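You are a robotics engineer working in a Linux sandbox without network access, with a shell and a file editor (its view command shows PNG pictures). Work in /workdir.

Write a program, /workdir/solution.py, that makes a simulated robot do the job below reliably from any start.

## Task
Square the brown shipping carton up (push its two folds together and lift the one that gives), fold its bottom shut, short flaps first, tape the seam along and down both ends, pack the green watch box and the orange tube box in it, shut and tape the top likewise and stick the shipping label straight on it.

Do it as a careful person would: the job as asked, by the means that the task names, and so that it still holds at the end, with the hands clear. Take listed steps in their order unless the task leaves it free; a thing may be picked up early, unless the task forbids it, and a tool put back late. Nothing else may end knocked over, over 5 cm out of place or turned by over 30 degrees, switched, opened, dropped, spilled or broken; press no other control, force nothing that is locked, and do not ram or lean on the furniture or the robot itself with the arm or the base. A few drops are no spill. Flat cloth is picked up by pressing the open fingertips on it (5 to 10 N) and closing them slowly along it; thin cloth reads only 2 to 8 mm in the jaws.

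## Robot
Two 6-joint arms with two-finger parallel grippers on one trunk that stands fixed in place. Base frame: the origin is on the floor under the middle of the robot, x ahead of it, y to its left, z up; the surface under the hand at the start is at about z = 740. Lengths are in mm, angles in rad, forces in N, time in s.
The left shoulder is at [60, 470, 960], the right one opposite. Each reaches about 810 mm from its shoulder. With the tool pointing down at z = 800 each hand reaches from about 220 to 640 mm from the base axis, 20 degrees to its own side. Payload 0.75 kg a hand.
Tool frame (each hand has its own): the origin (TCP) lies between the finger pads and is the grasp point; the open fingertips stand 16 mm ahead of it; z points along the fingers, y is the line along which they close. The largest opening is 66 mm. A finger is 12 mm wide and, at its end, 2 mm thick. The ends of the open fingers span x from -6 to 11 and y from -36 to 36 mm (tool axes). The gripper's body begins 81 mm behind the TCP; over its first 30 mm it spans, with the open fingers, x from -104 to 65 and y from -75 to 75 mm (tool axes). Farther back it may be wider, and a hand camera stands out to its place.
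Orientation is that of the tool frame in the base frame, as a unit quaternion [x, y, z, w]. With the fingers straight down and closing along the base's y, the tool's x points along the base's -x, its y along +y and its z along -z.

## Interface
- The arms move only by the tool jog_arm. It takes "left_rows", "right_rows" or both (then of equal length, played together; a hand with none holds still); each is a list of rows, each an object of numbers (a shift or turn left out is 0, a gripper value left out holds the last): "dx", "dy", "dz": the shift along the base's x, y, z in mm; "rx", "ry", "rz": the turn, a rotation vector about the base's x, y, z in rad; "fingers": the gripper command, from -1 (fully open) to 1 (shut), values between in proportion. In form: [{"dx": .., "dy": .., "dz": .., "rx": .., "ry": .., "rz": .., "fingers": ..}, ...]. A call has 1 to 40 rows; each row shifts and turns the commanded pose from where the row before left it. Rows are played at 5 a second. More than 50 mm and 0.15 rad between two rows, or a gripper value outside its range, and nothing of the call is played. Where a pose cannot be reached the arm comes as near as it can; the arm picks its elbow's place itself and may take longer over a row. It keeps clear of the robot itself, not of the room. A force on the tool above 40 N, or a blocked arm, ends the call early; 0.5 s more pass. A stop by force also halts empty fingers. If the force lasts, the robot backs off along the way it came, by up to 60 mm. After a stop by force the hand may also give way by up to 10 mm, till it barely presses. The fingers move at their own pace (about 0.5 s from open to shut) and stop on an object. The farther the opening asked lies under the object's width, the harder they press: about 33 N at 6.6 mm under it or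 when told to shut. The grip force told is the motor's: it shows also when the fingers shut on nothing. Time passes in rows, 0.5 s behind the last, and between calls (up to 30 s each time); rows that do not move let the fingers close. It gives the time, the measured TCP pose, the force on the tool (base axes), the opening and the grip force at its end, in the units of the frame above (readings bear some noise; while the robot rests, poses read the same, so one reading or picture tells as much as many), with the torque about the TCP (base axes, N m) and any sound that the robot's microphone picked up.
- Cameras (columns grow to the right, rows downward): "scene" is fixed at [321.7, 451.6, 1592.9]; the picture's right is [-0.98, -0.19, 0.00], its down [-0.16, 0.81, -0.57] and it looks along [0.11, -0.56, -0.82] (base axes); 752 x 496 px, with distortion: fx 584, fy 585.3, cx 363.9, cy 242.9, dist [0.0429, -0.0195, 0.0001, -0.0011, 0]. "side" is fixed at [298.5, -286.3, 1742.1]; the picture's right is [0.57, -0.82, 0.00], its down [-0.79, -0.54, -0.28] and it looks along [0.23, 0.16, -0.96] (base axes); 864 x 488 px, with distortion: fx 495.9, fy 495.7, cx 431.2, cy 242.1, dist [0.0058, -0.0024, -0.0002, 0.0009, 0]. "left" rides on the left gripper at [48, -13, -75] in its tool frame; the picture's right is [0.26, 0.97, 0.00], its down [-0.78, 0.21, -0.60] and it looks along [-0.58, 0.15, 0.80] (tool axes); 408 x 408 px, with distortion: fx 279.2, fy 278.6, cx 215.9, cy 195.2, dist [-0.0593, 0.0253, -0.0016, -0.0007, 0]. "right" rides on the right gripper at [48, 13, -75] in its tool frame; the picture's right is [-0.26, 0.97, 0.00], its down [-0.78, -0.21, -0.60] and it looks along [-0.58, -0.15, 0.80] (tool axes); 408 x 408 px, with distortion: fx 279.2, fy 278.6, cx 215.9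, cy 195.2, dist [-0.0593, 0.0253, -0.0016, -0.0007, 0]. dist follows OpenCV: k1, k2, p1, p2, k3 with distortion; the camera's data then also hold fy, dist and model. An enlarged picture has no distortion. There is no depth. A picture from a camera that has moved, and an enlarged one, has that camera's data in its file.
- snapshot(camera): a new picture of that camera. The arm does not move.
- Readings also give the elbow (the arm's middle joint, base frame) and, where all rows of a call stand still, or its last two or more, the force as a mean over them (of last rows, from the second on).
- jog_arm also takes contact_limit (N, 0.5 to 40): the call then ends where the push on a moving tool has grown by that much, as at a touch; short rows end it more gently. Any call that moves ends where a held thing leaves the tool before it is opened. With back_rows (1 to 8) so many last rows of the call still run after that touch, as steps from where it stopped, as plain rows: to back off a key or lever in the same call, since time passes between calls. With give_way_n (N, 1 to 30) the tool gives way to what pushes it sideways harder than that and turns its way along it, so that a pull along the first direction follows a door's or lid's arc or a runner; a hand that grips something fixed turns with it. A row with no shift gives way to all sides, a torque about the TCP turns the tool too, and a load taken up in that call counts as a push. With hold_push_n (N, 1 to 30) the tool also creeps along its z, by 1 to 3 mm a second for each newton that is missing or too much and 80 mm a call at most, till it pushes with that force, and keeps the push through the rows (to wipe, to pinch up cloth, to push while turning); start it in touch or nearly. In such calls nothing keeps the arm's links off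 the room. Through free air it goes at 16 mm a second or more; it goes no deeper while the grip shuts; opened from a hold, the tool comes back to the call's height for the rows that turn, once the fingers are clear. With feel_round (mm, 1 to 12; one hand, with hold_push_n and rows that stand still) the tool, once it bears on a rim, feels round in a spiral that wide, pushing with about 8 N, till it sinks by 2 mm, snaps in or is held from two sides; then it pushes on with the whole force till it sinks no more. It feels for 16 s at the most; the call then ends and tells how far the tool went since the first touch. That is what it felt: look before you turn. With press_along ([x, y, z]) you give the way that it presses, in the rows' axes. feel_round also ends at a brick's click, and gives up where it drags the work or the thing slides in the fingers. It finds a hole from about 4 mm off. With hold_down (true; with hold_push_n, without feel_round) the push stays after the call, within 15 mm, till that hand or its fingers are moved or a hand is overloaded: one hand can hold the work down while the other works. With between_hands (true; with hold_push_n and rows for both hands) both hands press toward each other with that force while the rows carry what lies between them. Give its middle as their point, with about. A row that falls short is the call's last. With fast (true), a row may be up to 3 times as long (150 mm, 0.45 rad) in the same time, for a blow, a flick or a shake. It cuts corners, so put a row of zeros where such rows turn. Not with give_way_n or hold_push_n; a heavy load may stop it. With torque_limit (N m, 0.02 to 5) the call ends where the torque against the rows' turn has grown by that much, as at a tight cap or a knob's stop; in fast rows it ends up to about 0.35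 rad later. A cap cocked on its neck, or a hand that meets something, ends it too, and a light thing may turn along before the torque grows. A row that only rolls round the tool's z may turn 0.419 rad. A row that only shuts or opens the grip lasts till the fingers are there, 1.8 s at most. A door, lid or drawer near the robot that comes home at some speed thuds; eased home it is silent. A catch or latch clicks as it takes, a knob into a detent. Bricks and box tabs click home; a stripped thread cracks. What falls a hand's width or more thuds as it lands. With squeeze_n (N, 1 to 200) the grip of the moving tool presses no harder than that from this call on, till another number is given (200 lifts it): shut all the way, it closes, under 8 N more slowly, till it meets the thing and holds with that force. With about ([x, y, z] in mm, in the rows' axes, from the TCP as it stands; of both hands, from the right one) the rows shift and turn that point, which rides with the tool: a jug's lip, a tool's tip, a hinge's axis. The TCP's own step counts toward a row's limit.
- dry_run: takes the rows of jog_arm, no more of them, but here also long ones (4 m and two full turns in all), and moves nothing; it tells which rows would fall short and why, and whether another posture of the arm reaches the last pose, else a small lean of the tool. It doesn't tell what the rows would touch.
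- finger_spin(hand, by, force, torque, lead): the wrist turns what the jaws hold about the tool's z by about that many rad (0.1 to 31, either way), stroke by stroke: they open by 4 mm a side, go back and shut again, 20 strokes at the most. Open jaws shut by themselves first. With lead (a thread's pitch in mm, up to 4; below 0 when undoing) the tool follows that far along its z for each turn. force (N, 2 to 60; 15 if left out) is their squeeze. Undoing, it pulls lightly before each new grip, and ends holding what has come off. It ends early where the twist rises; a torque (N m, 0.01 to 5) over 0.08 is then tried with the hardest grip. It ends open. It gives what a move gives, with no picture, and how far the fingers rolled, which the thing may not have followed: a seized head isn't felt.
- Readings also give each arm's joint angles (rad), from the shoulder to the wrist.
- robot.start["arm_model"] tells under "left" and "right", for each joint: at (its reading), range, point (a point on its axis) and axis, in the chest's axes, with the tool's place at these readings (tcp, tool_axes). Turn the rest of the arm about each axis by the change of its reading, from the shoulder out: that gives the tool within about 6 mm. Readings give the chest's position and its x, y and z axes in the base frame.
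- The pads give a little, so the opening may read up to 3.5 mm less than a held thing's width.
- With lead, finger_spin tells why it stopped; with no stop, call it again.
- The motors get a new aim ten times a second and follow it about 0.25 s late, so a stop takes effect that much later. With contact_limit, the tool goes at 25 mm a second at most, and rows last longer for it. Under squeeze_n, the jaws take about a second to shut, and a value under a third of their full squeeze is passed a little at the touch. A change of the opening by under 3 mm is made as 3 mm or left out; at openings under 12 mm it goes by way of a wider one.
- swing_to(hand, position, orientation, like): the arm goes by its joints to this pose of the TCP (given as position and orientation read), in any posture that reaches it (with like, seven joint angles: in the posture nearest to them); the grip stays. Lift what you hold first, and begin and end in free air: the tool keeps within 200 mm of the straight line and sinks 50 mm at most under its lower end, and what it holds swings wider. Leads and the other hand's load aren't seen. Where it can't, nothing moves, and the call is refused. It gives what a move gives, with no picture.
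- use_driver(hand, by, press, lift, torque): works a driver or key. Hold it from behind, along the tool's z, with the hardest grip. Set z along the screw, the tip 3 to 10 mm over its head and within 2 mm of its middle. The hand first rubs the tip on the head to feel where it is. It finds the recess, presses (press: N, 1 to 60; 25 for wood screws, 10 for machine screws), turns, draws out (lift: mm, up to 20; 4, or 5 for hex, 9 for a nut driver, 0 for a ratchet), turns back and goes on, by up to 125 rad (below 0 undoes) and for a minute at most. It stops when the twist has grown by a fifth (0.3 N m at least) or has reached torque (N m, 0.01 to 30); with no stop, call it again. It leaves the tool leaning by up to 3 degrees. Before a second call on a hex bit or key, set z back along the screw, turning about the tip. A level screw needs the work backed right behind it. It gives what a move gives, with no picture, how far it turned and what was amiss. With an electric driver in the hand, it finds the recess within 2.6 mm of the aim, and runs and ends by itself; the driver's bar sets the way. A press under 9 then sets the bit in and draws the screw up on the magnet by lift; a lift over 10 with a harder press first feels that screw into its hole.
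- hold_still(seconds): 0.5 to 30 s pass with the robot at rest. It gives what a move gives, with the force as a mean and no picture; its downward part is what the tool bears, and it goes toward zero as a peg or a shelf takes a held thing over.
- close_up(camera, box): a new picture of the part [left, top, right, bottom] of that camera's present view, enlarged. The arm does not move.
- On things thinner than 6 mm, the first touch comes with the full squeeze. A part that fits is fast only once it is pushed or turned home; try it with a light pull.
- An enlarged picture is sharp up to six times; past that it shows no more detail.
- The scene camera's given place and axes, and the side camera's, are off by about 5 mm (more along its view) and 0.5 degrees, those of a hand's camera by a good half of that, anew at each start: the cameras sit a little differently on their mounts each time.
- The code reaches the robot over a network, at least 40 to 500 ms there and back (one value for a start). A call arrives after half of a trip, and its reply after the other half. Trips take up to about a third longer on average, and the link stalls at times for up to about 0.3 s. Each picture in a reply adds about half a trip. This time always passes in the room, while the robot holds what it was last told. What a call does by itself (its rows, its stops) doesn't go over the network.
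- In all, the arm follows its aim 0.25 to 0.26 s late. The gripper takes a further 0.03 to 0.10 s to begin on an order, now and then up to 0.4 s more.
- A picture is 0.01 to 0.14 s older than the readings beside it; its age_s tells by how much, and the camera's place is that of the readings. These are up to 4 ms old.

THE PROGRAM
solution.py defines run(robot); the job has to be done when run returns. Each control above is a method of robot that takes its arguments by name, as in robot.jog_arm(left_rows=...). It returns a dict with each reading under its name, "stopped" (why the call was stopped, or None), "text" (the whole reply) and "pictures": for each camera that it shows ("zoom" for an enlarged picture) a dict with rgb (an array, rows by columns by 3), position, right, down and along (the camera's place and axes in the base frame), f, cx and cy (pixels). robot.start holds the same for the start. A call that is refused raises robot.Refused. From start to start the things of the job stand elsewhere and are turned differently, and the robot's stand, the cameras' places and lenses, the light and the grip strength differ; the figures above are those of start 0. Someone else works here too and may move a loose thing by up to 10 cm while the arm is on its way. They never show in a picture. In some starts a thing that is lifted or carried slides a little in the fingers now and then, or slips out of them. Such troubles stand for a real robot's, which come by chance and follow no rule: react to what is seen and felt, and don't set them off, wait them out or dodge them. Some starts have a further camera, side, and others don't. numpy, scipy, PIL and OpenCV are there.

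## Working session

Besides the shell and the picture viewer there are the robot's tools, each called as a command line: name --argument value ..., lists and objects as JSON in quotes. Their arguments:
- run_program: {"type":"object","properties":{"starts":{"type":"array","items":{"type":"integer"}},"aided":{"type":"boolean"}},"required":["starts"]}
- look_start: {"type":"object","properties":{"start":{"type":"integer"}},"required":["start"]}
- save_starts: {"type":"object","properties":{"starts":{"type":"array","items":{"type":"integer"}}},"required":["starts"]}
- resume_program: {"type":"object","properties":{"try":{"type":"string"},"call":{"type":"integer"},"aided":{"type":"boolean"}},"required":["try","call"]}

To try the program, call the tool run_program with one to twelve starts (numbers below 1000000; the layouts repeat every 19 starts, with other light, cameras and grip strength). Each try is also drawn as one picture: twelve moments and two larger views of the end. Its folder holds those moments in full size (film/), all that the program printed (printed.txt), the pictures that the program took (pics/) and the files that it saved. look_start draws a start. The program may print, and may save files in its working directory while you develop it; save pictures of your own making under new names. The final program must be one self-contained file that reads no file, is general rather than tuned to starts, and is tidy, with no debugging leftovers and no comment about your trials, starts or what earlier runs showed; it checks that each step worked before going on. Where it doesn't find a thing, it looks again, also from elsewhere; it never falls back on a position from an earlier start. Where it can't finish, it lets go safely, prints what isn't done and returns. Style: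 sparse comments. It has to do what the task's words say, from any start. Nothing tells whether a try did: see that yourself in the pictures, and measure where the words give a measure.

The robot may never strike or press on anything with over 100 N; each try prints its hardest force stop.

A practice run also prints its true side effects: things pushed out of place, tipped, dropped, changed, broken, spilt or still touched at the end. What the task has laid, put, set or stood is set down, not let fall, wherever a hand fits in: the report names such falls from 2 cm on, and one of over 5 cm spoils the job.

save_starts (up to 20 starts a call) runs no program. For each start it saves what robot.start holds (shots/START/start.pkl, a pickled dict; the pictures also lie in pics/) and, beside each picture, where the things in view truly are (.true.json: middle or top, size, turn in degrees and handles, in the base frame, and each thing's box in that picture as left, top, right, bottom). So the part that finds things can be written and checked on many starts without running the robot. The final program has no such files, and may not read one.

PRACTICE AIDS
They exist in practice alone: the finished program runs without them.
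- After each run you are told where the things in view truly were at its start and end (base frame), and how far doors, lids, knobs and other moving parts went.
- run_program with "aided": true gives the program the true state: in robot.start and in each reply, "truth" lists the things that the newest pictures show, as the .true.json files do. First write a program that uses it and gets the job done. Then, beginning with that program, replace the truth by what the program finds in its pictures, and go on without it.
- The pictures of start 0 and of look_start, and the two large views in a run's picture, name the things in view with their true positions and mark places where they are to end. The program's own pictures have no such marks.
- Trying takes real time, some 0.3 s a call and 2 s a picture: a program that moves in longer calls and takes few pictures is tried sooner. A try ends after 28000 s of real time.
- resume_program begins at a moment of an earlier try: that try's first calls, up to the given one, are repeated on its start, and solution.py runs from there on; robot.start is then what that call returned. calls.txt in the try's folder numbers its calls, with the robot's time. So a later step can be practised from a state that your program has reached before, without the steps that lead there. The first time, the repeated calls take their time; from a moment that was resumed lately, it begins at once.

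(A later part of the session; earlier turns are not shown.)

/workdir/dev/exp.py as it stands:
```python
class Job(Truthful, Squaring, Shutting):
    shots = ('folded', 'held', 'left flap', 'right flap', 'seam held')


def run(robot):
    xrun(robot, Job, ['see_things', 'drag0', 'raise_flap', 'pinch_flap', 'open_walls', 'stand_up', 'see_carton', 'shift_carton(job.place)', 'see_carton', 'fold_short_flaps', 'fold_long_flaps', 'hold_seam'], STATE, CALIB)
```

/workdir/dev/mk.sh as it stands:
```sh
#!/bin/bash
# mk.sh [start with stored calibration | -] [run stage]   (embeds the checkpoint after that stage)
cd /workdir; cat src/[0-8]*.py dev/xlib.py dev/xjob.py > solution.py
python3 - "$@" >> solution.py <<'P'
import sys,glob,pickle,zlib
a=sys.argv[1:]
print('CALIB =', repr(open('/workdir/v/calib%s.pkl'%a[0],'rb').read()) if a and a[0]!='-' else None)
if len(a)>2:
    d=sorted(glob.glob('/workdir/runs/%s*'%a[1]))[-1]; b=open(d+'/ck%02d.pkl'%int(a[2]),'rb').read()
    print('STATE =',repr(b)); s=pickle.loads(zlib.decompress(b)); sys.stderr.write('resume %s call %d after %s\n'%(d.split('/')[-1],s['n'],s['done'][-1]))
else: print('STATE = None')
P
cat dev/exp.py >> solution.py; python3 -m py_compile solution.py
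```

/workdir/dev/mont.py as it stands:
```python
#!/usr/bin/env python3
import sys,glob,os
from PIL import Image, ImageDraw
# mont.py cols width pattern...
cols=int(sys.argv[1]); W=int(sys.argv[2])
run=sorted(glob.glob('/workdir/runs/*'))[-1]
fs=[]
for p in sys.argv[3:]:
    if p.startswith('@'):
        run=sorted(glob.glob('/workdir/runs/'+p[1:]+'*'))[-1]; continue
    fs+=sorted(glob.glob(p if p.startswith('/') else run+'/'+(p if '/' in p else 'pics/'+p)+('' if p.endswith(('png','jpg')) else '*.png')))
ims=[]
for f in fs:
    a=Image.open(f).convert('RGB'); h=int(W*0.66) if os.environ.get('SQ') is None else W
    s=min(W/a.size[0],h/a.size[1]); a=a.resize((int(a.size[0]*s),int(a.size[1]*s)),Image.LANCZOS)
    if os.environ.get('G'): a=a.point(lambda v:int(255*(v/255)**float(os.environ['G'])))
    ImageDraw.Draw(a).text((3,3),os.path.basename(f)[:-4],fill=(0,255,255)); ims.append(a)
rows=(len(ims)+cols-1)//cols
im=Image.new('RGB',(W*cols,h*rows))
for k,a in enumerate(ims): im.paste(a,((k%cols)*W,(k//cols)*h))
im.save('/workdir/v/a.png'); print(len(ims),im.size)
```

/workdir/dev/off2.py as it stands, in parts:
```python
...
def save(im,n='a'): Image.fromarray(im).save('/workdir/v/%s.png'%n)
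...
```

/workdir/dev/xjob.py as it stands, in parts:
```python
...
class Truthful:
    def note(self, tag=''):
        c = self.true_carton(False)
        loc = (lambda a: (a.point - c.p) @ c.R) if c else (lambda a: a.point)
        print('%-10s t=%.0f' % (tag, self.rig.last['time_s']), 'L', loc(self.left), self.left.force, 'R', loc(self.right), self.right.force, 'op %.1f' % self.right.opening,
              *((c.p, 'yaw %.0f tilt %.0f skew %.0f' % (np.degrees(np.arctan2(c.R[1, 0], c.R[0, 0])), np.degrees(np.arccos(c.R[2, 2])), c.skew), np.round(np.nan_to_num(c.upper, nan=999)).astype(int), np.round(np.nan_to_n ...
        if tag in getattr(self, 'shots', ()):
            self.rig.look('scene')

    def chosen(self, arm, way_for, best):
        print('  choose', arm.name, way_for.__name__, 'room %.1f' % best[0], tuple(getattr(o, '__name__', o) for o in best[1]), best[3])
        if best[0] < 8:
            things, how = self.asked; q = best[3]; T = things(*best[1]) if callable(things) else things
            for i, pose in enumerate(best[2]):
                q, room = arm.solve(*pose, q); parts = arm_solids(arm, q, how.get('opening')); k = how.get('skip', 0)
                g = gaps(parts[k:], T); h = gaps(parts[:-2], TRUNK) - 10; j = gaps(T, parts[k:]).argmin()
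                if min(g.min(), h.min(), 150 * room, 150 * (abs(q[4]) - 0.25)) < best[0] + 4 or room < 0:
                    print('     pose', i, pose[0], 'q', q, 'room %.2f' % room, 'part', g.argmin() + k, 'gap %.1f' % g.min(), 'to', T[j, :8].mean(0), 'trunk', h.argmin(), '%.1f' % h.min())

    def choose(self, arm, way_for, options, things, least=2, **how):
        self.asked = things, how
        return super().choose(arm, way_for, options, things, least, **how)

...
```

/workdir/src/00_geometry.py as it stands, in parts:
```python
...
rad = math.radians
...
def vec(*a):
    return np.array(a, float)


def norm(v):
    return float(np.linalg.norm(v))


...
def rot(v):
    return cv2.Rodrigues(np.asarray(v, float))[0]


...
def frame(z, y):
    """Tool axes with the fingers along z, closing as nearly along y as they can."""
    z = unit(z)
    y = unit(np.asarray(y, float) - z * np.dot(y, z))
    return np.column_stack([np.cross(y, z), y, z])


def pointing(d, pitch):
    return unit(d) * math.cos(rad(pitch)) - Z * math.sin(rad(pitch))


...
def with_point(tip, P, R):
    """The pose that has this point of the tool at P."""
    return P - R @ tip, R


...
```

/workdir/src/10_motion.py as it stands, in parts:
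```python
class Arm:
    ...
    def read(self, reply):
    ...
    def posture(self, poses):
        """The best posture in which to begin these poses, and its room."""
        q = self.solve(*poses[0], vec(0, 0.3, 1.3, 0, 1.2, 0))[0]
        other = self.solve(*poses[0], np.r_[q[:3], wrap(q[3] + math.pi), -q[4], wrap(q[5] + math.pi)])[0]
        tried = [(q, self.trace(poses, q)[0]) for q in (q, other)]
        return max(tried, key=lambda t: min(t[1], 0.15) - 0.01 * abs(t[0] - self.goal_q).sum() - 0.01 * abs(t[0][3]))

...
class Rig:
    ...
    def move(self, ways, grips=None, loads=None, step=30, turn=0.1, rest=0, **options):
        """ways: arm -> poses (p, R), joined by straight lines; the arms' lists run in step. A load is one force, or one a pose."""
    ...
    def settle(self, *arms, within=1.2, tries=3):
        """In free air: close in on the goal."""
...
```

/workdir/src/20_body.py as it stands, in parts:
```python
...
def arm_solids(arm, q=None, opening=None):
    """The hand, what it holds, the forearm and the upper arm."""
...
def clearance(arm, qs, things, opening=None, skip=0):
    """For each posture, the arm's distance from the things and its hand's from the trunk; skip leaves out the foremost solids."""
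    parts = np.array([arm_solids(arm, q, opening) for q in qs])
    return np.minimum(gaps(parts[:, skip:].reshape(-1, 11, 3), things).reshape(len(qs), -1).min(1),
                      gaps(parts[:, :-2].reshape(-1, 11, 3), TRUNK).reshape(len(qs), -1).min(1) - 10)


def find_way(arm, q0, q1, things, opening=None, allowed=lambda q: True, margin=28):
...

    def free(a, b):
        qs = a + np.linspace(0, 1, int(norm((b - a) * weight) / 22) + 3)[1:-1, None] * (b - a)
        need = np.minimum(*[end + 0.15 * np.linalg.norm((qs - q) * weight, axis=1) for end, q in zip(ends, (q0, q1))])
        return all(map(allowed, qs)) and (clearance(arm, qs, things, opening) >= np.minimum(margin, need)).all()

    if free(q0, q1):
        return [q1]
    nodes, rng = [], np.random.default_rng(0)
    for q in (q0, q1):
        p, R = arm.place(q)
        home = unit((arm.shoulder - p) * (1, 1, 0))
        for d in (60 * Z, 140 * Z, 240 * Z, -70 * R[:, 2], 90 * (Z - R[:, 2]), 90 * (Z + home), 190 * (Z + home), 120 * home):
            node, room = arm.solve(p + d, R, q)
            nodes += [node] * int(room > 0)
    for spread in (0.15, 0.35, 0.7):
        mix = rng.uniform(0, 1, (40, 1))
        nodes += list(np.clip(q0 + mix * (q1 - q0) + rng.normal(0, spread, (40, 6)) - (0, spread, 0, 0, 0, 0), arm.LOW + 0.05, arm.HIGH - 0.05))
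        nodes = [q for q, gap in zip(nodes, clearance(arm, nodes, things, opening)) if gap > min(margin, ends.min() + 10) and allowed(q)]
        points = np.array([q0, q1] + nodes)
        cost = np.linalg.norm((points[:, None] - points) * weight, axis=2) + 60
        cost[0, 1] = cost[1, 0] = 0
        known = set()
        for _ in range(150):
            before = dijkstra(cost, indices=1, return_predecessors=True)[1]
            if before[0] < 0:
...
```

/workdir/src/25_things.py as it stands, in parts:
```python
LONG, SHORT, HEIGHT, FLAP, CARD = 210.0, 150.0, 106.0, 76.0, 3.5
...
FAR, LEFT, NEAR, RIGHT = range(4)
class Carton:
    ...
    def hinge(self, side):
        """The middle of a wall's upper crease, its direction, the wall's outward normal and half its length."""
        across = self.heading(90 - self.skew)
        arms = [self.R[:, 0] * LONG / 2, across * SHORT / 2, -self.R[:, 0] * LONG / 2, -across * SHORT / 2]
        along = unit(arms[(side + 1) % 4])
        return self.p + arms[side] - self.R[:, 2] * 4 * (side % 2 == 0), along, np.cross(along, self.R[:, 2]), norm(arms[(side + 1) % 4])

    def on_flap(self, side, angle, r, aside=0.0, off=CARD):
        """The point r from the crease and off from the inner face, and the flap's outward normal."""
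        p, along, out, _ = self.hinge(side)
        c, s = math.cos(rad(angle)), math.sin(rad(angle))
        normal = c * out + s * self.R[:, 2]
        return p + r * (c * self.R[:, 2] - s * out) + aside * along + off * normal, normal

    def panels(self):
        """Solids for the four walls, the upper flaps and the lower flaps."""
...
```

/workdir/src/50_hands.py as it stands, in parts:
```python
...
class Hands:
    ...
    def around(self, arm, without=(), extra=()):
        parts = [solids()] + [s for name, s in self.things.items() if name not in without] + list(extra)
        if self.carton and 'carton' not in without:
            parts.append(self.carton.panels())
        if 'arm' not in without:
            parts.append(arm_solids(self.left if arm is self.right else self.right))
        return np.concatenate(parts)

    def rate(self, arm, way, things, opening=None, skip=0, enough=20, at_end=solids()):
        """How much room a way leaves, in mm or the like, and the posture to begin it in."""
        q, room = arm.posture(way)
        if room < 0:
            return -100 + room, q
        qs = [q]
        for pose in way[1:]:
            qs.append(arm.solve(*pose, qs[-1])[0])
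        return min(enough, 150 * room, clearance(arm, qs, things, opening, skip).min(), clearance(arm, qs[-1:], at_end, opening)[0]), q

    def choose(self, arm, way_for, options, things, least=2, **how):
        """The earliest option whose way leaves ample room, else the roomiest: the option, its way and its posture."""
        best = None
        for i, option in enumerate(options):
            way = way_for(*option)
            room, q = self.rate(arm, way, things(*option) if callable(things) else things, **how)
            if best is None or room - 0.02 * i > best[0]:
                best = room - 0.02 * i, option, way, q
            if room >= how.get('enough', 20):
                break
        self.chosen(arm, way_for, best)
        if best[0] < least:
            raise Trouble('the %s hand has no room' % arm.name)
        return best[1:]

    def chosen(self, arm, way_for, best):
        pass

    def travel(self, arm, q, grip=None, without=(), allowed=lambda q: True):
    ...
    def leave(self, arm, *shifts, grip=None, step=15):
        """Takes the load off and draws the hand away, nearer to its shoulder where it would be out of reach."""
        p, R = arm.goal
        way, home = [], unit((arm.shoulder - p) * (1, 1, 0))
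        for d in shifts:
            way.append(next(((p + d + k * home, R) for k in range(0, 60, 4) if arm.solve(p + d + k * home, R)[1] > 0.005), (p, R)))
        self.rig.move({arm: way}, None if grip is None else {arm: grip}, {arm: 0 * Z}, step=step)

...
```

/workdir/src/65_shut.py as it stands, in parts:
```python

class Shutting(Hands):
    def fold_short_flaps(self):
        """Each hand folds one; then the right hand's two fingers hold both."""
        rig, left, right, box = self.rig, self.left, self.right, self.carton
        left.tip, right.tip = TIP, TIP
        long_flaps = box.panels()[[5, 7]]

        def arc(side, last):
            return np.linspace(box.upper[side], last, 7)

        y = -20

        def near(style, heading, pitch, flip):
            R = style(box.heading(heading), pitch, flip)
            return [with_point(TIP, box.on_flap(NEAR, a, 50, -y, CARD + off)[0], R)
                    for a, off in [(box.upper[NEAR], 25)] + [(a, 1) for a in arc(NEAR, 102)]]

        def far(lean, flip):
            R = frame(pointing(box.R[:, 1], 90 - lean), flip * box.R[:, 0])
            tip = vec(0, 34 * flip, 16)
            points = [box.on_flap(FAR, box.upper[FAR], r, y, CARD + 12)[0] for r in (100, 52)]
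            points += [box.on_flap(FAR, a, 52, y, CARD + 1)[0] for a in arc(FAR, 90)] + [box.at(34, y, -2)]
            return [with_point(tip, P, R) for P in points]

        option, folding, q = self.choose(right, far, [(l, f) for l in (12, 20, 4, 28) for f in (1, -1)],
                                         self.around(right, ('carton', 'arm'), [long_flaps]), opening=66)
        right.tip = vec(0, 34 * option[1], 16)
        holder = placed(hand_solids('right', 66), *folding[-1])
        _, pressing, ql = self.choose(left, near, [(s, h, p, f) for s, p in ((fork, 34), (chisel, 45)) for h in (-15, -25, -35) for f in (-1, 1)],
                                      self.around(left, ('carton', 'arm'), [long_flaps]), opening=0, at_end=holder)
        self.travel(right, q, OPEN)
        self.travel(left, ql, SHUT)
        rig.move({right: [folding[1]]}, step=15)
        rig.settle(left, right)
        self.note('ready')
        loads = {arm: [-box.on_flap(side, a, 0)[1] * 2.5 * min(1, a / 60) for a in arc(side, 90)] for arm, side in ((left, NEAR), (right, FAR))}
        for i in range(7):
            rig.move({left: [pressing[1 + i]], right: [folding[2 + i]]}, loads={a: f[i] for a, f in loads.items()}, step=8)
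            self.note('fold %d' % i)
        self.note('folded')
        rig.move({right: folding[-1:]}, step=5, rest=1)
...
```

resume_program --try "034_start0" --call 61 --aided true

```text
start 0: the program ran to its end; ended at 121 s after 1 calls; force stops 0; side effects: none; picture: runs/035_start0/film.png
truly, at the start (base frame, mm): brown shipping carton middle [430.0, -148.0, 742.0], turned -90.0 degrees; green watch box middle [455.0, 100.0, 770.0], turned -77.0 degrees; brown shipping carton inside top [383.0, -148.0, 818.0], turned -90.0 degrees; orange tube box middle [483.0, 223.0, 768.0], turned 162.0 degrees; shipping label middle [604.0, 140.0, 815.0], turned -90.0 degrees; brown shipping carton left bottom flap middle [343.0, -118.0, 748.0], turned to 0.0 degrees (shut 90.0, open 0.0); brown shipping carton front bottom flap middle [339.0, -148.0, 742.0], turned to 0.0 degrees (shut 90.0, open 0.0); brown shipping carton left wall middle [430.0, -118.0, 748.0], turned to 2.0 degrees (shut 90.0, open 0.0); brown shipping carton back bottom flap middle [340.0, -298.0, 751.0], turned to 0.0 degrees (shut 90.0, open 0.0); order board middle [420.0, 170.0, 744.0], turned -90.0 degrees; brown shipping carton back wall middle [431.0, -298.0, 751.0], turned to 178.0 degrees (shut 90.0, open 0.0); brown shipping carton left top flap middle [517.0, -117.0, 748.0], turned to 0.0 degrees (shut 90.0, open 0.0); brown shipping carton front top flap middle [522.0, -147.0, 742.0], turned to 0.0 degrees (shut 90.0, open 0.0); brown shipping carton back top flap middle [523.0, -297.0, 751.0], turned to 0.0 degrees (shut 90.0, open 0.0)
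truly, at the end (base frame, mm): brown shipping carton middle [408.0, -10.0, 869.0], turned -178.0 degrees; green watch box middle [455.0, 100.0, 770.0], turned -77.0 degrees; brown shipping carton inside top [411.0, -87.0, 916.0], turned -178.0 degrees; orange tube box middle [483.0, 223.0, 768.0], turned 162.0 degrees; shipping label middle [604.0, 140.0, 815.0], turned -90.0 degrees; brown shipping carton left bottom flap middle [502.0, -82.0, 956.0], turned to 0.3 degrees (shut 90.0, open 0.0); brown shipping carton back bottom flap middle [385.0, -186.0, 951.0], turned to -40.6 degrees (shut 90.0, open 0.0); order board middle [420.0, 170.0, 744.0], turned -90.0 degrees; brown shipping carton front bottom flap middle [408.0, -10.0, 960.0], turned to 0.1 degrees (shut 90.0, open 0.0); brown shipping carton left wall middle [502.0, -82.0, 869.0], turned to 78.3 degrees (shut 90.0, open 0.0)
truly, parts that move: brown shipping carton left bottom flap turns from 90 (shut) to 0 (open) degrees: 0 at the start, 0 to 0.3 on the way, 0.3 at the end; brown shipping carton front bottom flap turns from 90 (shut) to 0 (open) degrees: 0 at the start, 0 to 0.1 on the way, 0.1 at the end; brown shipping carton left wall turns from 90 (shut) to 0 (open) degrees: 2 at the start, 2 to 135 on the way, 78.3 at the end; brown shipping carton back bottom flap turns from 90 (shut) to 0 (open) degrees: 0 at the start, -48.5 to 0 on the way, -40.6 at the end; brown shipping carton back wall turns from 90 (shut) to 0 (open) degrees: 178 at the start, 45 to 178 on the way, 101.7 at the end; brown shipping carton left top flap turns from 90 (shut) to 0 (open) degrees: 0 at the start, 0 to 0 on the way, 0 at the end; brown shipping carton front top flap turns from 90 (shut) to 0 (open) degrees: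 0 at the start, 0 to 0.9 on the way, 0.9 at the end; brown shipping carton back top flap turns from 90 (shut) to 0 (open) degrees: 0 at the start, -1 to 0 on the way, -0.3 at the end
```

```bash
cd /workdir && dev/lg; G=0.7 dev/mont.py 3 560 '0[6-9]?_scene' '1??_scene'
```

```text
== 9 fold_short_flaps t=115 calls 61
  choose right far room 18.0 (12, 1) [0.7 0.7 0.5 0.1 1.7 2.2]
  choose left near room 8.2 ('fork', -15, 34, -1) [ 1.5  0.7  1.1 -1.   1.2 -1.6]
  NOTE right hand out of reach, approached as far as the arm can: row 21 (row 21: the arm can't take that pose from this posture; short by 7.0 mm and 0.035 rad)
TROUBLE the right hand was held up (out of reach)
trouble    t=120 L [-77.9 489.6 141.4] [ 0.1 -0.4  0.5] R [ 239.8 -110.5  337.3] [-1.7 -1.   1. ] op 65.9 [396. -86. 922.] yaw 2 tilt 0 skew 12 [  0   0   0 -41] [0 1 0 0]Traceback (most recent call last):
  File "/workdir/dev/mont.py", line 19, in <module>
    im=Image.new('RGB',(W*cols,h*rows))
                               ^
NameError: name 'h' is not defined
```

View /workdir/v/a.png

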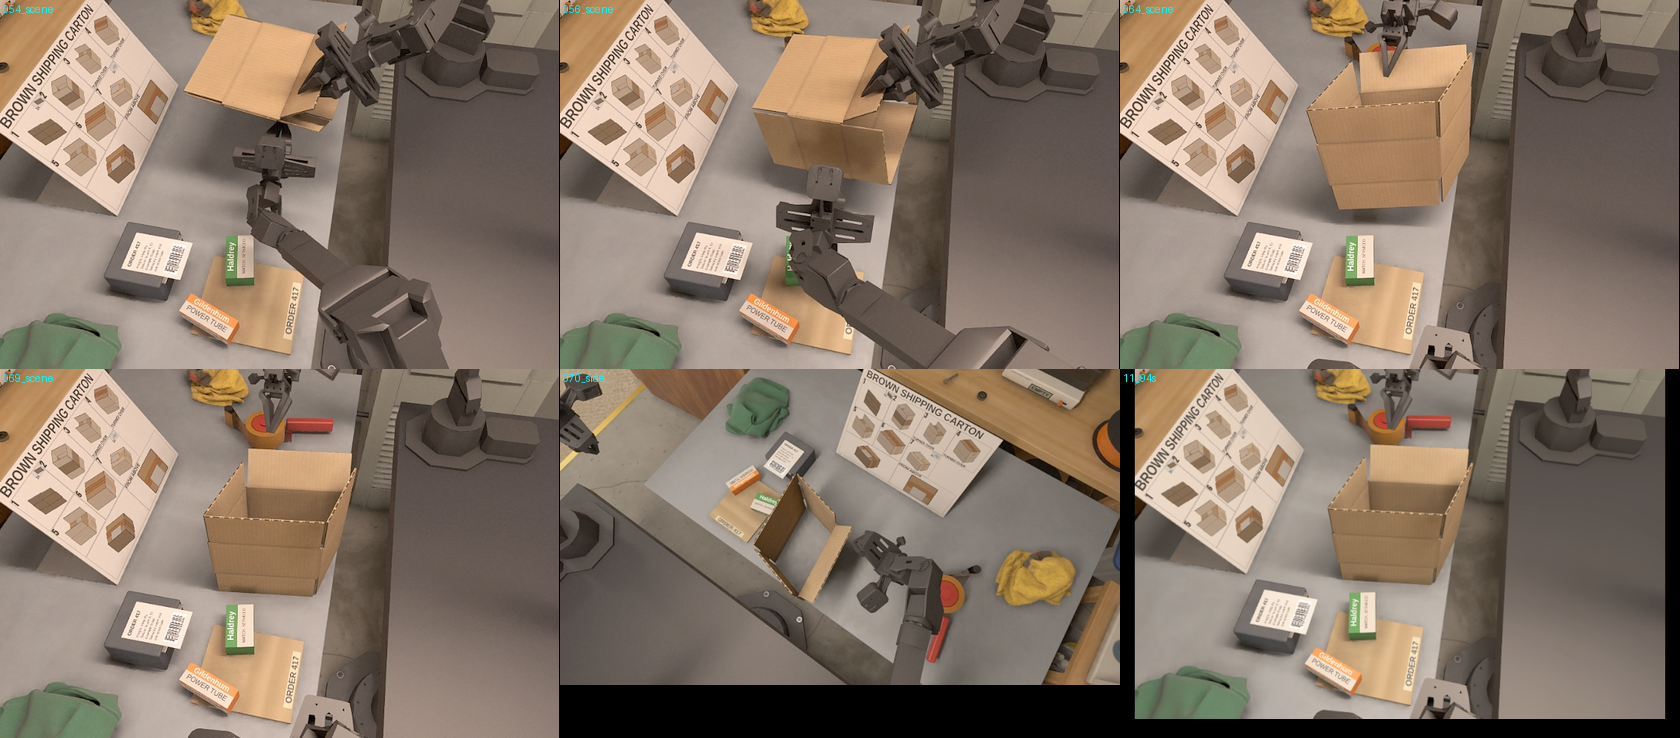

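```bash
cd /workdir && python3 - <<'P'
s=open('src/50_hands.py').read()
s=s.replace("""            if best is None or room - 0.02 * i > best[0]:
                best = room - 0.02 * i, option, way, q
            if room >= how.get('enough', 20):
                break
        self.chosen(arm, way_for, best)
        if best[0] < least:""","""            score = room - 0.1 * i - 5 * (q[4] < 0) - 0.3 * abs(q - arm.goal_q).sum()
            if best is None or score > best[4]:
                best = room, option, way, q, score
            if best[4] >= how.get('enough', 20) - 1 - 0.1 * i:
                break
        self.chosen(arm, way_for, best)
        if best[0] < least:""").replace("return best[1:]","return best[1:4]")
open('src/50_hands.py','w').write(s)
s=open('src/10_motion.py').read()
s=s.replace("min(t[1], 0.15) - 0.01 * abs(t[0] - self.goal_q).sum() - 0.01 * abs(t[0][3]))","min(t[1], 0.12) - 0.04 * (t[0][4] < 0))")
open('src/10_motion.py','w').write(s)
s=open('src/20_body.py').read()
s=s.replace("nodes += [node] * int(room > 0)","nodes += [node] * int(room > 0.02)")
s=s.replace("arm.LOW + 0.05, arm.HIGH - 0.05))","low, high))")
s=s.replace("    nodes, rng = [], np.random.default_rng(0)\n","    nodes, rng = [], np.random.default_rng(0)\n    low, high = arm.LOW + vec(0.1, 0.1, 0.5, 0.1, 2.15 if min(q0[4], q1[4]) > 0 else 0.1, 0.1), arm.HIGH - 0.1\n")
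open('src/20_body.py','w').write(s)
s=open('dev/mont.py').read()
s=s.replace("ims=[]\n","ims=[]\nif not fs: Image.new('RGB',(8,8)).save('/workdir/v/a.png'); sys.exit('no pictures')\n")
open('dev/mont.py','w').write(s)
P
dev/mk.sh 0 && python3 dev/sim.py 0 2>&1 | grep -E "choose|TROUBLE|pose "; dev/mk.sh 0 034 6 && python3 dev/sim.py 0 2>&1 | grep -E "choose|TROUBLE|pose "
```

```text
  choose left hold room 14.1 (46, 0.4) [ 0.9  1.   0.9  0.4  0.5 -0.5]
  choose right lever room 20.0 (48,) [ 1.   0.2  2.5 -1.6  0.6 -2.4]
  choose right carry room -2.2 (-1,) [ 1.2  0.2  2.5 -1.6  0.7  1. ]
     pose 0 [ 304.3 -248.   820.7] q [ 1.2  0.2  2.5 -1.6  0.7  1. ] room 0.58 part 6 gap 60.0 to [ 860. -170.  875.] trunk 6 -2.2
  choose left push room 20.0 (0, 1) [ 0.6  0.3  1.4  0.7  1.1 -1.1]
  choose right slide room 20.0 (0, -1) [ 0.3  0.1  1.9  0.8  1.1 -0.2]
  choose right far room 17.4 (20, -1) [ 0.6  0.6  0.8  0.3  1.5 -1. ]
  choose left near room 4.8 ('fork', -15, 34, -1) [ 1.5  0.7  1.1 -1.   1.2 -1.6]
     pose 6 [ 336.6 -101.6  935.8] q [ 1.3  0.8  1.  -1.   1.1 -1.6] room 0.42 part 6 gap 4.9 to [405.   -8.2 960. ] trunk 8 44.4
     pose 7 [ 337.  -101.6  921. ] q [ 1.3  0.8  1.1 -1.   1.  -1.6] room 0.40 part 6 gap 4.8 to [405.   -8.2 960. ] trunk 8 32.5
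  choose left first room 20.0 (-75, -60, 48, 1) [ 1.   0.2  1.8  0.1  0.5 -1.6]
  choose right second room 20.0 (50, 0, 90, 1) [ 0.6  0.4  1.2 -0.   1.5  0.5]
  choose left palm room 14.4 (-80, 1) [ 1.   0.5  1.5  1.   0.4 -2.7]
  choose right slide room 20.0 (0, -1) [ 0.3  0.1  1.8  0.7  1.2 -0.2]
  choose right far room 19.2 (12, -1) [ 0.7  0.7  0.6  0.1  1.7 -1. ]
  choose left near room 8.2 ('fork', -15, 34, -1) [ 1.5  0.7  1.1 -1.   1.2 -1.6]
  choose left first room 7.3 (-75, -60, 48, 1) [ 1.   0.2  1.8  0.1  0.5 -1.7]
     pose 4 [338.3 -29.7 975.8] q [ 1.   0.3  1.6  0.   0.5 -1.6] room 0.87 part 6 gap 8.0 to [ 405.   -58.4 1063.8] trunk 0 50.0
     pose 5 [338.3 -38.3 968.6] q [ 1.1  0.4  1.5 -0.   0.5 -1.5] room 0.83 part 6 gap 7.3 to [ 405.   -58.4 1063.8] trunk 0 50.0
     pose 6 [338.3 -45.1 959.6] q [ 1.1  0.4  1.5 -0.   0.5 -1.5] room 0.80 part 6 gap 7.3 to [ 405.   -58.4 1063.8] trunk 0 50.0
     pose 7 [338.3 -49.7 949.4] q [ 1.1  0.4  1.5 -0.   0.5 -1.5] room 0.78 part 6 gap 7.3 to [ 405.   -58.4 1063.8] trunk 0 50.0
     pose 8 [338.3 -52.  938.4] q [ 1.1  0.5  1.5 -0.   0.5 -1.5] room 0.76 part 6 gap 7.3 to [ 405.   -58.4 1063.8] trunk 0 50.0
  choose right second room 19.0 (50, 0, 90, 1) [ 0.6  0.4  1.3 -0.   1.5  0.5]
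  choose left palm room 14.4 (-80, 1) [ 1.   0.5  1.5  1.   0.4 -2.7]resume 034_start0 call 52 after see_carton
```

resume_program --try "034_start0" --call 52 --aided true

```text
start 0: the program ran to its end; ended at 167 s after 40 calls; force stops 0; side effects: post carton left bottom is still touched; picture: runs/036_start0/film.png
truly, at the start (base frame, mm): brown shipping carton middle [430.0, -148.0, 742.0], turned -90.0 degrees; green watch box middle [455.0, 100.0, 770.0], turned -77.0 degrees; brown shipping carton inside top [383.0, -148.0, 818.0], turned -90.0 degrees; orange tube box middle [483.0, 223.0, 768.0], turned 162.0 degrees; shipping label middle [604.0, 140.0, 815.0], turned -90.0 degrees; brown shipping carton left bottom flap middle [343.0, -118.0, 748.0], turned to 0.0 degrees (shut 90.0, open 0.0); brown shipping carton front bottom flap middle [339.0, -148.0, 742.0], turned to 0.0 degrees (shut 90.0, open 0.0); brown shipping carton left wall middle [430.0, -118.0, 748.0], turned to 2.0 degrees (shut 90.0, open 0.0); brown shipping carton back bottom flap middle [340.0, -298.0, 751.0], turned to 0.0 degrees (shut 90.0, open 0.0); order board middle [420.0, 170.0, 744.0], turned -90.0 degrees; brown shipping carton back wall middle [431.0, -298.0, 751.0], turned to 178.0 degrees (shut 90.0, open 0.0); brown shipping carton left top flap middle [517.0, -117.0, 748.0], turned to 0.0 degrees (shut 90.0, open 0.0); brown shipping carton front top flap middle [522.0, -147.0, 742.0], turned to 0.0 degrees (shut 90.0, open 0.0); brown shipping carton back top flap middle [523.0, -297.0, 751.0], turned to 0.0 degrees (shut 90.0, open 0.0)
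truly, at the end (base frame, mm): brown shipping carton middle [335.0, -73.0, 870.0], turned -128.0 degrees; green watch box middle [458.0, 100.0, 770.0], turned -71.0 degrees; brown shipping carton inside top [395.0, -121.0, 918.0], turned -128.0 degrees; orange tube box middle [483.0, 223.0, 768.0], turned 162.0 degrees; shipping label middle [604.0, 140.0, 815.0], turned -90.0 degrees; brown shipping carton left bottom flap middle [415.0, -66.0, 959.0], turned to 2.2 degrees (shut 90.0, open 0.0); brown shipping carton left wall middle [418.0, -65.0, 871.0], turned to 49.3 degrees (shut 90.0, open 0.0); brown shipping carton front bottom flap middle [333.0, -73.0, 961.0], turned to -0.8 degrees (shut 90.0, open 0.0); brown shipping carton left top flap middle [419.0, -65.0, 784.0], turned to -0.0 degrees (shut 90.0, open 0.0); brown shipping carton back bottom flap middle [382.0, -236.0, 956.0], turned to -32.5 degrees (shut 90.0, open 0.0); brown shipping carton right bottom flap middle [283.0, -231.0, 956.0], turned to 0.2 degrees (shut 90.0, open 0.0); brown shipping carton back wall middle [368.0, -223.0, 870.0], turned to 130.7 degrees (shut 90.0, open 0.0); brown shipping carton front top flap middle [337.0, -73.0, 779.0], turned to 0.5 degrees (shut 90.0, open 0.0); brown shipping carton back top flap middle [369.0, -222.0, 779.0], turned to 0.4 degrees (shut 90.0, open 0.0); brown shipping carton right wall middle [285.0, -231.0, 869.0], turned to 49.3 degrees (shut 90.0, open 0.0); brown shipping carton right top flap middle [286.0, -231.0, 781.0], turned to 0.0 degrees (shut 90.0, open 0.0)
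truly, parts that move: brown shipping carton left bottom flap turns from 90 (shut) to 0 (open) degrees: 0 at the start, 0 to 3.5 on the way, 2.2 at the end; brown shipping carton front bottom flap turns from 90 (shut) to 0 (open) degrees: 0 at the start, -5.5 to 0.1 on the way, -0.8 at the end; brown shipping carton left wall turns from 90 (shut) to 0 (open) degrees: 2 at the start, 2 to 135 on the way, 49.3 at the end; brown shipping carton back bottom flap turns from 90 (shut) to 0 (open) degrees: 0 at the start, -48.4 to 0 on the way, -32.5 at the end; brown shipping carton back wall turns from 90 (shut) to 0 (open) degrees: 178 at the start, 45 to 178 on the way, 130.7 at the end; brown shipping carton left top flap turns from 90 (shut) to 0 (open) degrees: 0 at the start, 0 to 0 on the way, -0 at the end; brown shipping carton front top flap turns from 90 (shut) to 0 (open) degrees: 0 at the start, -1.4 to 1.4 on the way, 0.5 at the end; brown shipping carton back top flap turns from 90 (shut) to 0 (open) degrees: 0 at the start, -1.7 to 1.4 on the way, 0.4 at the end
```

```bash
cd /workdir && dev/lg; G=0.7 dev/mont.py 3 560 '0[6-9]?_scene' '1??_scene'
```

```text
== 7 shift_carton(job.place) t=97 calls 52
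  choose right slide room 20.0 (0, -1) [ 0.3  0.1  1.8  0.7  1.2 -0.2]
== 8 see_carton t=108 calls 59
seen       t=108 L [-99.  483.  141.3] [1.  0.1 0.6] R [ -10.3 -149.1   79.5] [ 0.8 -0.4 -2.9] op 39.2 [401.  -82.5 922. ] yaw 1 tilt 0 skew 12 [  0   0   0 -41] [0 1 0 0]
== 9 fold_short_flaps t=108 calls 61
  choose right far room 20.0 (12, -1) [ 0.7  0.7  0.6  0.1  1.7 -1. ]
  choose left near room 8.5 ('fork', -15, 34, -1) [ 1.5  0.7  1.1 -1.   1.2 -1.6]
ready      t=124 L [-136.2  -14.    42.9] [ 0.7 -6.9 -1. ] R [116.1 -23.4  51.1] [-0.1 -0.7  1.4] op 65.9 [401.  -82.5 922. ] yaw 1 tilt 0 skew 12 [  0   0   0 -41] [0 1 0 0]
fold 0     t=126 L [-117.2  -14.8   45.3] [-1.7  5.9 -0.1] R [105.2 -22.6  45.1] [4.5 3.6 0.1] op 65.9 [401.5 -83.5 922. ] yaw 1 tilt 0 skew 12 [  1   0   2 -41] [0 1 0 0]
fold 1     t=127 L [-70.2  70.   46. ] [-2.2  5.7 -0.1] R [ 97.7 -21.1  44.3] [6.9 5.9 1.3] op 65.9 [ 398.  -129.5  922. ] yaw 29 tilt 0 skew 29 [  2   0   1 -41] [0 1 0 0]
fold 2     t=128 L [-58.3  61.3  45.6] [-2.6  7.3  1.1] R [ 94.1 -19.   42.1] [6.8 5.8 0.8] op 65.9 [ 393. -132.  922.] yaw 33 tilt 0 skew 38 [  3   0   1 -41] [0 1 0 0]
fold 3     t=129 L [-48.4  53.2  40.8] [-3.8  6.7  5.5] R [ 89.  -19.3  35.1] [8.1 5.3 2.5] op 65.9 [ 387.5 -131.5  922. ] yaw 35 tilt 0 skew 48 [  4  -1   1 -41] [0 0 0 0]
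fold 4     t=130 L [-41.2  44.2  31.5] [-3.7  3.2  6.5] R [ 81.5 -21.8  24.4] [8.3 4.4 1.9] op 65.9 [ 385. -128.  922.] yaw 39 tilt 0 skew 56 [  3  -1   2 -41] [ 0 -1  0  0]
fold 5     t=131 L [-40.9  42.9  16.2] [-4.2  2.7  8.3] R [ 73.7 -25.9  13.1] [6.7 2.6 2.4] op 65.9 [ 387.5 -125.5  922. ] yaw 42 tilt 0 skew 58 [  2  -3   2 -41] [ 0 -1  0  0]
fold 6     t=132 L [-40.   42.7   2.1] [-3.6 -1.4 10.1] R [ 67.4 -30.6   1.3] [4.8 0.5 3.7] op 65.9 [ 389. -122.  922.] yaw 45 tilt 0 skew 58 [  2  -4   2 -41] [ 0 -1  0  0]
folded     t=132 L [-40.   42.7   2.1] [-3.6 -1.4 10.1] R [ 67.4 -30.6   1.3] [4.8 0.5 3.7] op 65.9 [ 389. -122.  922.] yaw 45 tilt 0 skew 58 [  2  -4   2 -41] [ 0 -1  0  0]
slid       t=134 L [-40.5  40.6  -5.7] [-4.  -0.8  4.2] R [ 49.4 -36.   -4.3] [9.3 4.6 1.2] op 65.9 [ 383.  -118.5  922. ] yaw 47 tilt 1 skew 62 [  2  -6   2 -41] [ 0 -1  0  0]
held       t=136 L [-44.   46.2   9.7] [ 0.1 -7.5 -2.1] R [ 56.5 -54.   -1.8] [3.6 1.8 0.2] op 65.9 [ 356.7 -104.2  934.7] yaw 46 tilt 13 skew 52 [  2   0   1 -41] [0 1 0 0]
== 10 fold_long_flaps t=136 calls 78
  choose left first room 3.3 (-75, -60, 48, 1) [ 1.   0.2  1.8  0.1  0.5 -1.7]
     pose 4 [335.8 -28.2 975.8] q [ 1.1  0.3  1.6 -0.   0.5 -1.5] room 0.87 part 6 gap 4.3 to [ 398.7  -53.7 1060.1] trunk 0 50.0
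     pose 5 [335.9 -36.8 968.6] q [ 1.1  0.4  1.5 -0.   0.5 -1.5] room 0.84 part 6 gap 3.4 to [ 398.7  -53.7 1060.1] trunk 0 50.0
     pose 6 [336.  -43.6 959.6] q [ 1.1  0.4  1.5 -0.   0.5 -1.5] room 0.81 part 6 gap 3.4 to [ 398.7  -53.7 1060.1] trunk 0 50.0
     pose 7 [336.  -48.3 949.4] q [ 1.1  0.4  1.5 -0.1  0.5 -1.5] room 0.79 part 6 gap 3.4 to [ 398.7  -53.7 1060.1] trunk 0 50.0
     pose 8 [336.1 -50.5 938.4] q [ 1.1  0.4  1.5 -0.1  0.5 -1.5] room 0.77 part 6 gap 3.3 to [ 398.7  -53.7 1060.1] trunk 0 50.0
left flap  t=148 L [ 39.6  73.5 -10.2] [-0.2 -0.6  1.6] R [102.  -14.5  -4.9] [1.7 0.2 0.1] op 65.9 [ 336.5 -139.5  922. ] yaw 29 tilt 0 skew 32 [  1   0   0 -41] [0 0 0 1]
right off  t=151 L [ 40.2  73.1 -12.3] [ 0.2 -0.1  1.1] R [ 91.4 -38.7 100.6] [ 0.2  0.5 -1.8] op 65.9 [ 336.  -138.5  922. ] yaw 29 tilt 0 skew 32 [  1   0   0 -41] [0 0 0 1]
  choose right second room 20.0 (70, 0, 90, 1) [ 0.6  0.4  1.2 -0.   1.5  0.5]
right flap t=163 L [ 63.1  64.  -14.8] [-1.9  0.5  0.1] R [ 87.1 -64.4  -6.4] [-0.9 -1.5  1.4] op 45.9 [ 353. -142.  922.] yaw 56 tilt 0 skew 43 [  3  -1   0 -32] [0 0 0 0]
== 11 hold_seam t=164 calls 91
  choose left palm room 20.0 (-90, 1) [ 1.   0.5  1.4 -2.1 -0.5  0.2]
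  NOTE left hand out of reach, approached as far as the arm can: row 9 (row 9: the arm can't take that pose from this posture; short by 4.0 mm and 0.017 rad)
TROUBLE the left hand was held up (out of reach)
trouble    t=167 L [ 17.6  42.3 131.8] [-0.5  2.7  2.3] R [ 98.7 -54.5 -10. ] [-0.1 -1.6  1. ] op 45.9 [ 350.4 -148.   923. ] yaw 52 tilt 1 skew 41 [  2  -1   0 -32] [0 0 0 0]
5 (1680, 738)
```

View /workdir/v/a.png

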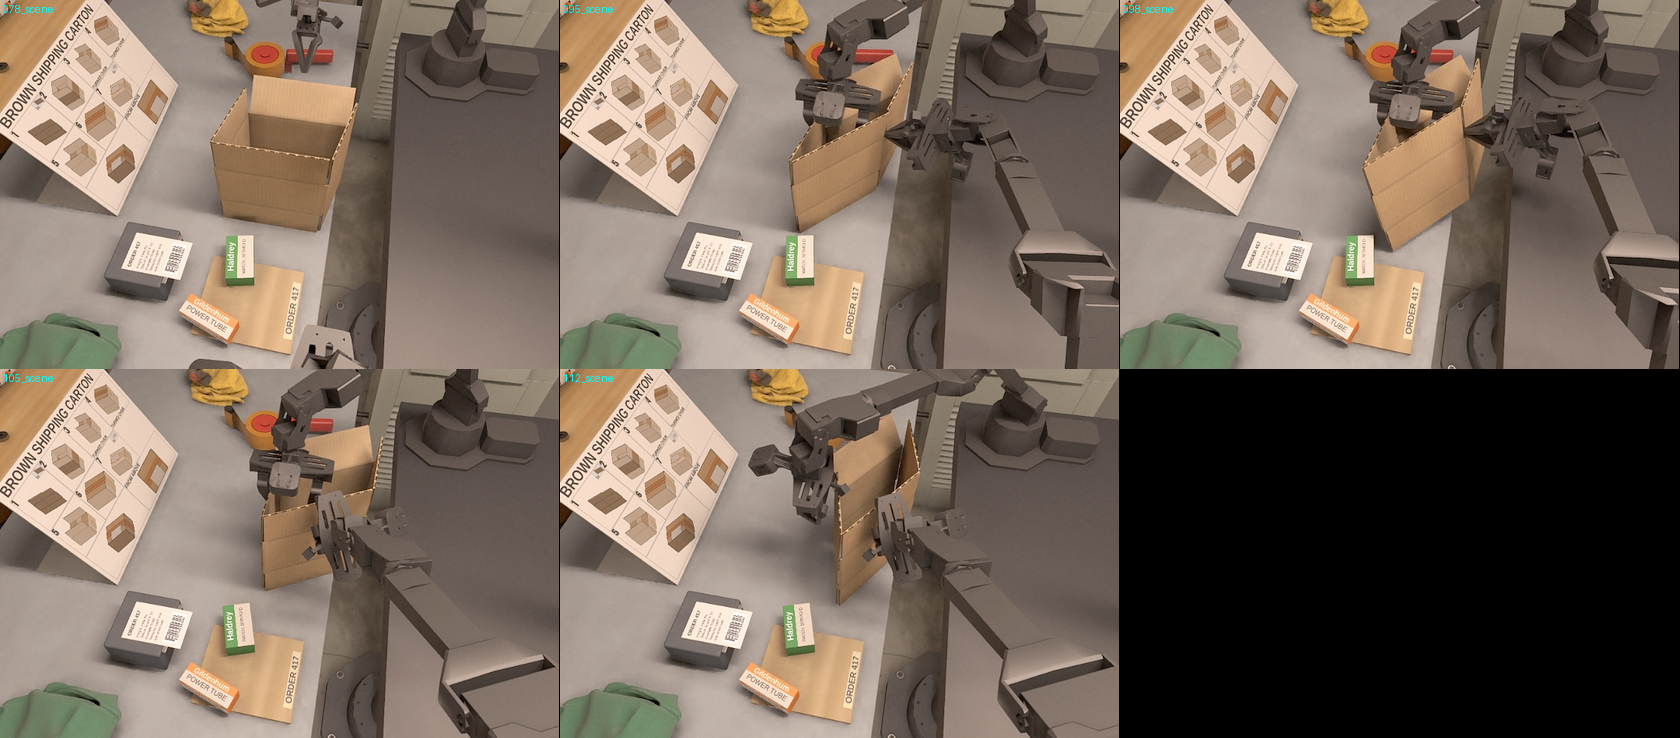

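```bash
cd /workdir
python3 - <<'P'
s=open('src/65_shut.py').read()
s=s.replace("class Shutting(Hands):\n",'''class Shutting(Hands):
    def crease(self, side, bend=150):
        """Folds a short flap well into the carton, so that it stays down. A sloped pad bears on its edge, which keeps the push upright."""
        rig, right, box = self.rig, self.right, self.carton
        out, opening = box.hinge(side)[2], 44
        angles = np.arange(box.upper[side], bend + 1, 10)

        def fold(lean, flip, aside):
            way = []
            for a in angles:
                pitch = np.interp(a, (45, 120), (45, 90))
                normal = pointing(out, pitch - 90)
                R = rot(rad(lean) * normal) @ frame(pointing(out, pitch), flip * normal)
                P = box.on_flap(side, a, FLAP, aside)[0] + 16 * pointing(out, pitch) if a < 45 else box.on_flap(side, a, FLAP - 16, aside)[0]
                way.append(with_point(vec(0, flip * opening / 2, 16), P, R))
            return [(way[0][0] + 32 * Z, way[0][1])] + way

        sign = 1 if side == FAR else -1
        options = [(sign * l, f, sign * y) for l in (0, 15, 30) for y in (-10, 0, -20) for f in (1, -1)]
        others = np.delete(box.panels(), [side, 4 + side], 0)
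        option, way, q = self.choose(right, fold, options, self.around(right, ('carton',), [others]), opening=opening)
        right.tip = vec(0, option[1] * opening / 2, 16)
        self.travel(right, q, 1 - opening / 33)
        rig.settle(right)
        for a, pose in zip(angles, way[1:]):
            rig.move({right: [pose]}, loads={right: -2.5 * min(1, 0.3 + a / 30) * Z}, step=8)
            self.note('fold %d' % a)
        rig.move({right: way[:-9:-1]}, loads={right: 0 * Z}, step=12)
        self.leave(right, 30 * Z, 70 * Z)
        box.upper[side] = 70
        self.note('creased')

''')
open('src/65_shut.py','w').write(s)
s=open('dev/exp.py').read()
s=s.replace("'fold_short_flaps', 'fold_long_flaps', 'hold_seam'","'crease(FAR)', 'see_carton', 'crease(NEAR)', 'see_carton'").replace("shots = (","shots = ('fold 0', 'fold 40', 'fold 140', ")
open('dev/exp.py','w').write(s)
s=open('dev/xjob.py').read()
s=s.replace("""'L', loc(self.left), self.left.force, 'R', loc(self.right), self.right.force,""","""*[v for a in (self.left, self.right) if not c or norm(loc(a)) < 330 for v in (a.name[0].upper(), np.round(loc(a)).astype(int), np.round(a.force).astype(int))],""")
s=s.replace("*((c.p, 'yaw","*((np.round(c.p).astype(int), 'yaw")
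open('dev/xjob.py','w').write(s)
P
dev/mk.sh 0 036 8 && python3 dev/sim.py 0 2>&1 | grep -E "choose|TROUBLE|pose |Error"
```

```text
  choose right fold room -5.1 (15, -1, -20) [ 0.9  0.3  1.5 -0.8  0.8 -0.3]
     pose 16 [447.5 -94.2 883.1] q [ 0.7  0.6  1.3  0.2  1.  -0.8] room 0.63 part 8 gap -5.1 to [416.   -7.3 960. ] trunk 0 50.0
TROUBLE the right hand has no room
    option, way, q = self.choose(right, fold, options, self.around(right, ('carton',), [others]), opening=opening)
  File "solution.py", line 1262, in choose
    return super().choose(arm, way_for, options, things, least, **how)
  File "solution.py", line 780, in chooseresume 036_start0 call 61 after see_carton
```

```bash
cd /workdir && sed -i 's/for l in (0, 15, 30) for y in (-10, 0, -20) for f in (1, -1)\]/for l in (20, 26, 32, 10, 0) for y in (0, -10, 10, -20, 20) for f in (1, -1)]/' src/65_shut.py && dev/mk.sh 0 036 8 && python3 dev/sim.py 0 2>&1 | grep -E "choose|TROUBLE|pose |Error"
```

```text
  choose right fold room -0.1 (26, -1, 20) [ 0.9  0.4  1.5 -0.7  0.6 -0.3]
     pose 6 [440.1 -54.8 955.1] q [ 1.   0.4  1.7 -0.9  0.5 -0. ] room 0.86 part 6 gap -0.0 to [294.3 -83.1 956. ] trunk 0 50.0
     pose 7 [433.5 -53.4 949.6] q [ 1.   0.4  1.7 -0.7  0.5 -0.2] room 0.86 part 6 gap 3.3 to [294.3 -83.1 956. ] trunk 0 50.0
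     pose 16 [454.9 -57.8 882. ] q [ 0.7  0.6  1.3  0.3  0.8 -0.9] room 0.60 part 8 gap -0.1 to [416.   -7.3 960. ] trunk 0 50.0
TROUBLE the right hand has no room
    option, way, q = self.choose(right, fold, options, self.around(right, ('carton',), [others]), opening=opening)
  File "solution.py", line 1262, in choose
    return super().choose(arm, way_for, options, things, least, **how)
  File "solution.py", line 780, in chooseresume 036_start0 call 61 after see_carton
```

```bash
cd /workdir && sed -i 's/np.interp(a, (45, 120), (45, 90))/np.interp(a, (30, 110), (47, 90))/; s/if a < 45 else/if a < 90 - pitch else/; s/\[others\]), opening=opening)/[others]), -6, opening=opening)/' src/65_shut.py && dev/mk.sh 0 036 8 && python3 dev/sim.py 0 2>&1 | grep -E "choose|TROUBLE|pose |Error"
```

```text
  choose right fold room -0.1 (26, -1, 20) [ 0.9  0.4  1.5 -0.6  0.6 -0.4]
     pose 16 [454.9 -57.8 882. ] q [ 0.7  0.6  1.3  0.3  0.8 -0.9] room 0.60 part 8 gap -0.1 to [416.   -7.3 960. ] trunk 0 50.0
  choose right fold room -7.2 (-20, 1, -10) [ 0.7  0.4  1.4  0.8  1.5 -0.7]
     pose 8 [376.4 -95.3 947.7] q [ 0.7  0.4  1.4  0.5  1.3 -0.9] room 0.76 part 3 gap -3.6 to [471.6 -74.5 932.6] trunk 0 50.0
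     pose 9 [379.  -95.8 940.2] q [ 0.7  0.4  1.5  0.4  1.2 -0.9] room 0.79 part 3 gap -6.5 to [471.6 -74.5 932.6] trunk 0 50.0
     pose 10 [379.6 -96.  932.2] q [ 0.7  0.4  1.5  0.4  1.1 -0.8] room 0.82 part 3 gap -7.2 to [471.6 -74.5 932.6] trunk 0 50.0
     pose 11 [378.2 -95.7 923.9] q [ 0.8  0.4  1.6  0.3  1.  -0.8] room 0.85 part 5 gap -5.4 to [471.6 -74.5 932.6] trunk 0 50.0
     pose 15 [358.9 -91.7 889.3] q [ 0.8  0.3  1.7  0.2  0.8 -0.8] room 0.86 part 7 gap -4.3 to [ 386.2 -182.1  949.7] trunk 0 50.0
     pose 16 [350.8 -90.1 882.8] q [ 0.9  0.3  1.8  0.2  0.7 -0.8] room 0.86 part 7 gap -7.2 to [ 386.2 -182.1  949.7] trunk 0 50.0
TROUBLE the right hand has no room
    option, way, q = self.choose(right, fold, options, self.around(right, ('carton',), [others]), -6, opening=opening)
  File "solution.py", line 1262, in choose
    return super().choose(arm, way_for, options, things, least, **how)
  File "solution.py", line 780, in chooseresume 036_start0 call 61 after see_carton
```

```bash
cd /workdir && python3 - <<'P'
s=open('src/20_body.py').read()
s=s.replace("parts = np.array([arm_solids(arm, q, opening) for q in qs])","parts = np.array([arm_solids(arm, q, gap) for q, gap in zip(qs, np.broadcast_to(opening, len(qs)))])")
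open('src/20_body.py','w').write(s)
s=open('src/50_hands.py').read()
s=s.replace("clearance(arm, qs[-1:], at_end, opening)[0])","clearance(arm, qs[-1:], at_end, np.ravel(opening)[-1])[0])")
open('src/50_hands.py','w').write(s)
s=open('dev/xjob.py').read()
s=s.replace("arm_solids(arm, q, how.get('opening'))","arm_solids(arm, q, np.broadcast_to(how.get('opening'), len(best[2]))[i])")
open('dev/xjob.py','w').write(s)
s=open('src/65_shut.py').read()
s=s.replace("out, opening = box.hinge(side)[2], 44\n","out = box.hinge(side)[2]\n").replace("bend + 1, 10)\n","bend + 1, 10)\n        openings = np.interp(angles, (45, 75), (44, 14))\n")
s=s.replace("            for a in angles:\n                pitch","            for a, opening in zip(angles, openings):\n                pitch")
s=s.replace("-6, opening=opening)","-8, opening=np.r_[44, openings])").replace("option[1] * opening / 2, 16)","option[1] * 12, 16)").replace("self.travel(right, q, 1 - opening / 33)","self.travel(right, q, 1 - 44 / 33)")
s=s.replace("for a, pose in zip(angles, way[1:]):\n            rig.move({right: [pose]}, loads=","for a, pose, opening in zip(angles, way[1:], openings):\n            rig.move({right: [pose]}, {right: 1 - opening / 33}, loads=")
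open('src/65_shut.py','w').write(s)
P
dev/mk.sh 0 036 8 && python3 dev/sim.py 0 2>&1 | grep -E "choose|TROUBLE|pose |Error"
```

```text
  choose right fold room 1.3 (26, -1, 20) [ 0.9  0.4  1.5 -0.6  0.6 -0.4]
     pose 16 [469.6 -60.8 882. ] q [ 0.7  0.6  1.3  0.3  0.9 -0.9] room 0.57 part 8 gap 1.3 to [416.   -7.3 960. ] trunk 0 50.0
  choose right fold room -1.9 (-20, 1, -20) [ 0.7  0.4  1.3  0.8  1.5 -0.7]
     pose 16 [338.1 -77.3 882.8] q [ 0.9  0.4  1.7  0.2  0.7 -0.7] room 0.86 part 8 gap -1.9 to [416.   -7.3 960. ] trunk 0 50.0resume 036_start0 call 61 after see_carton
```

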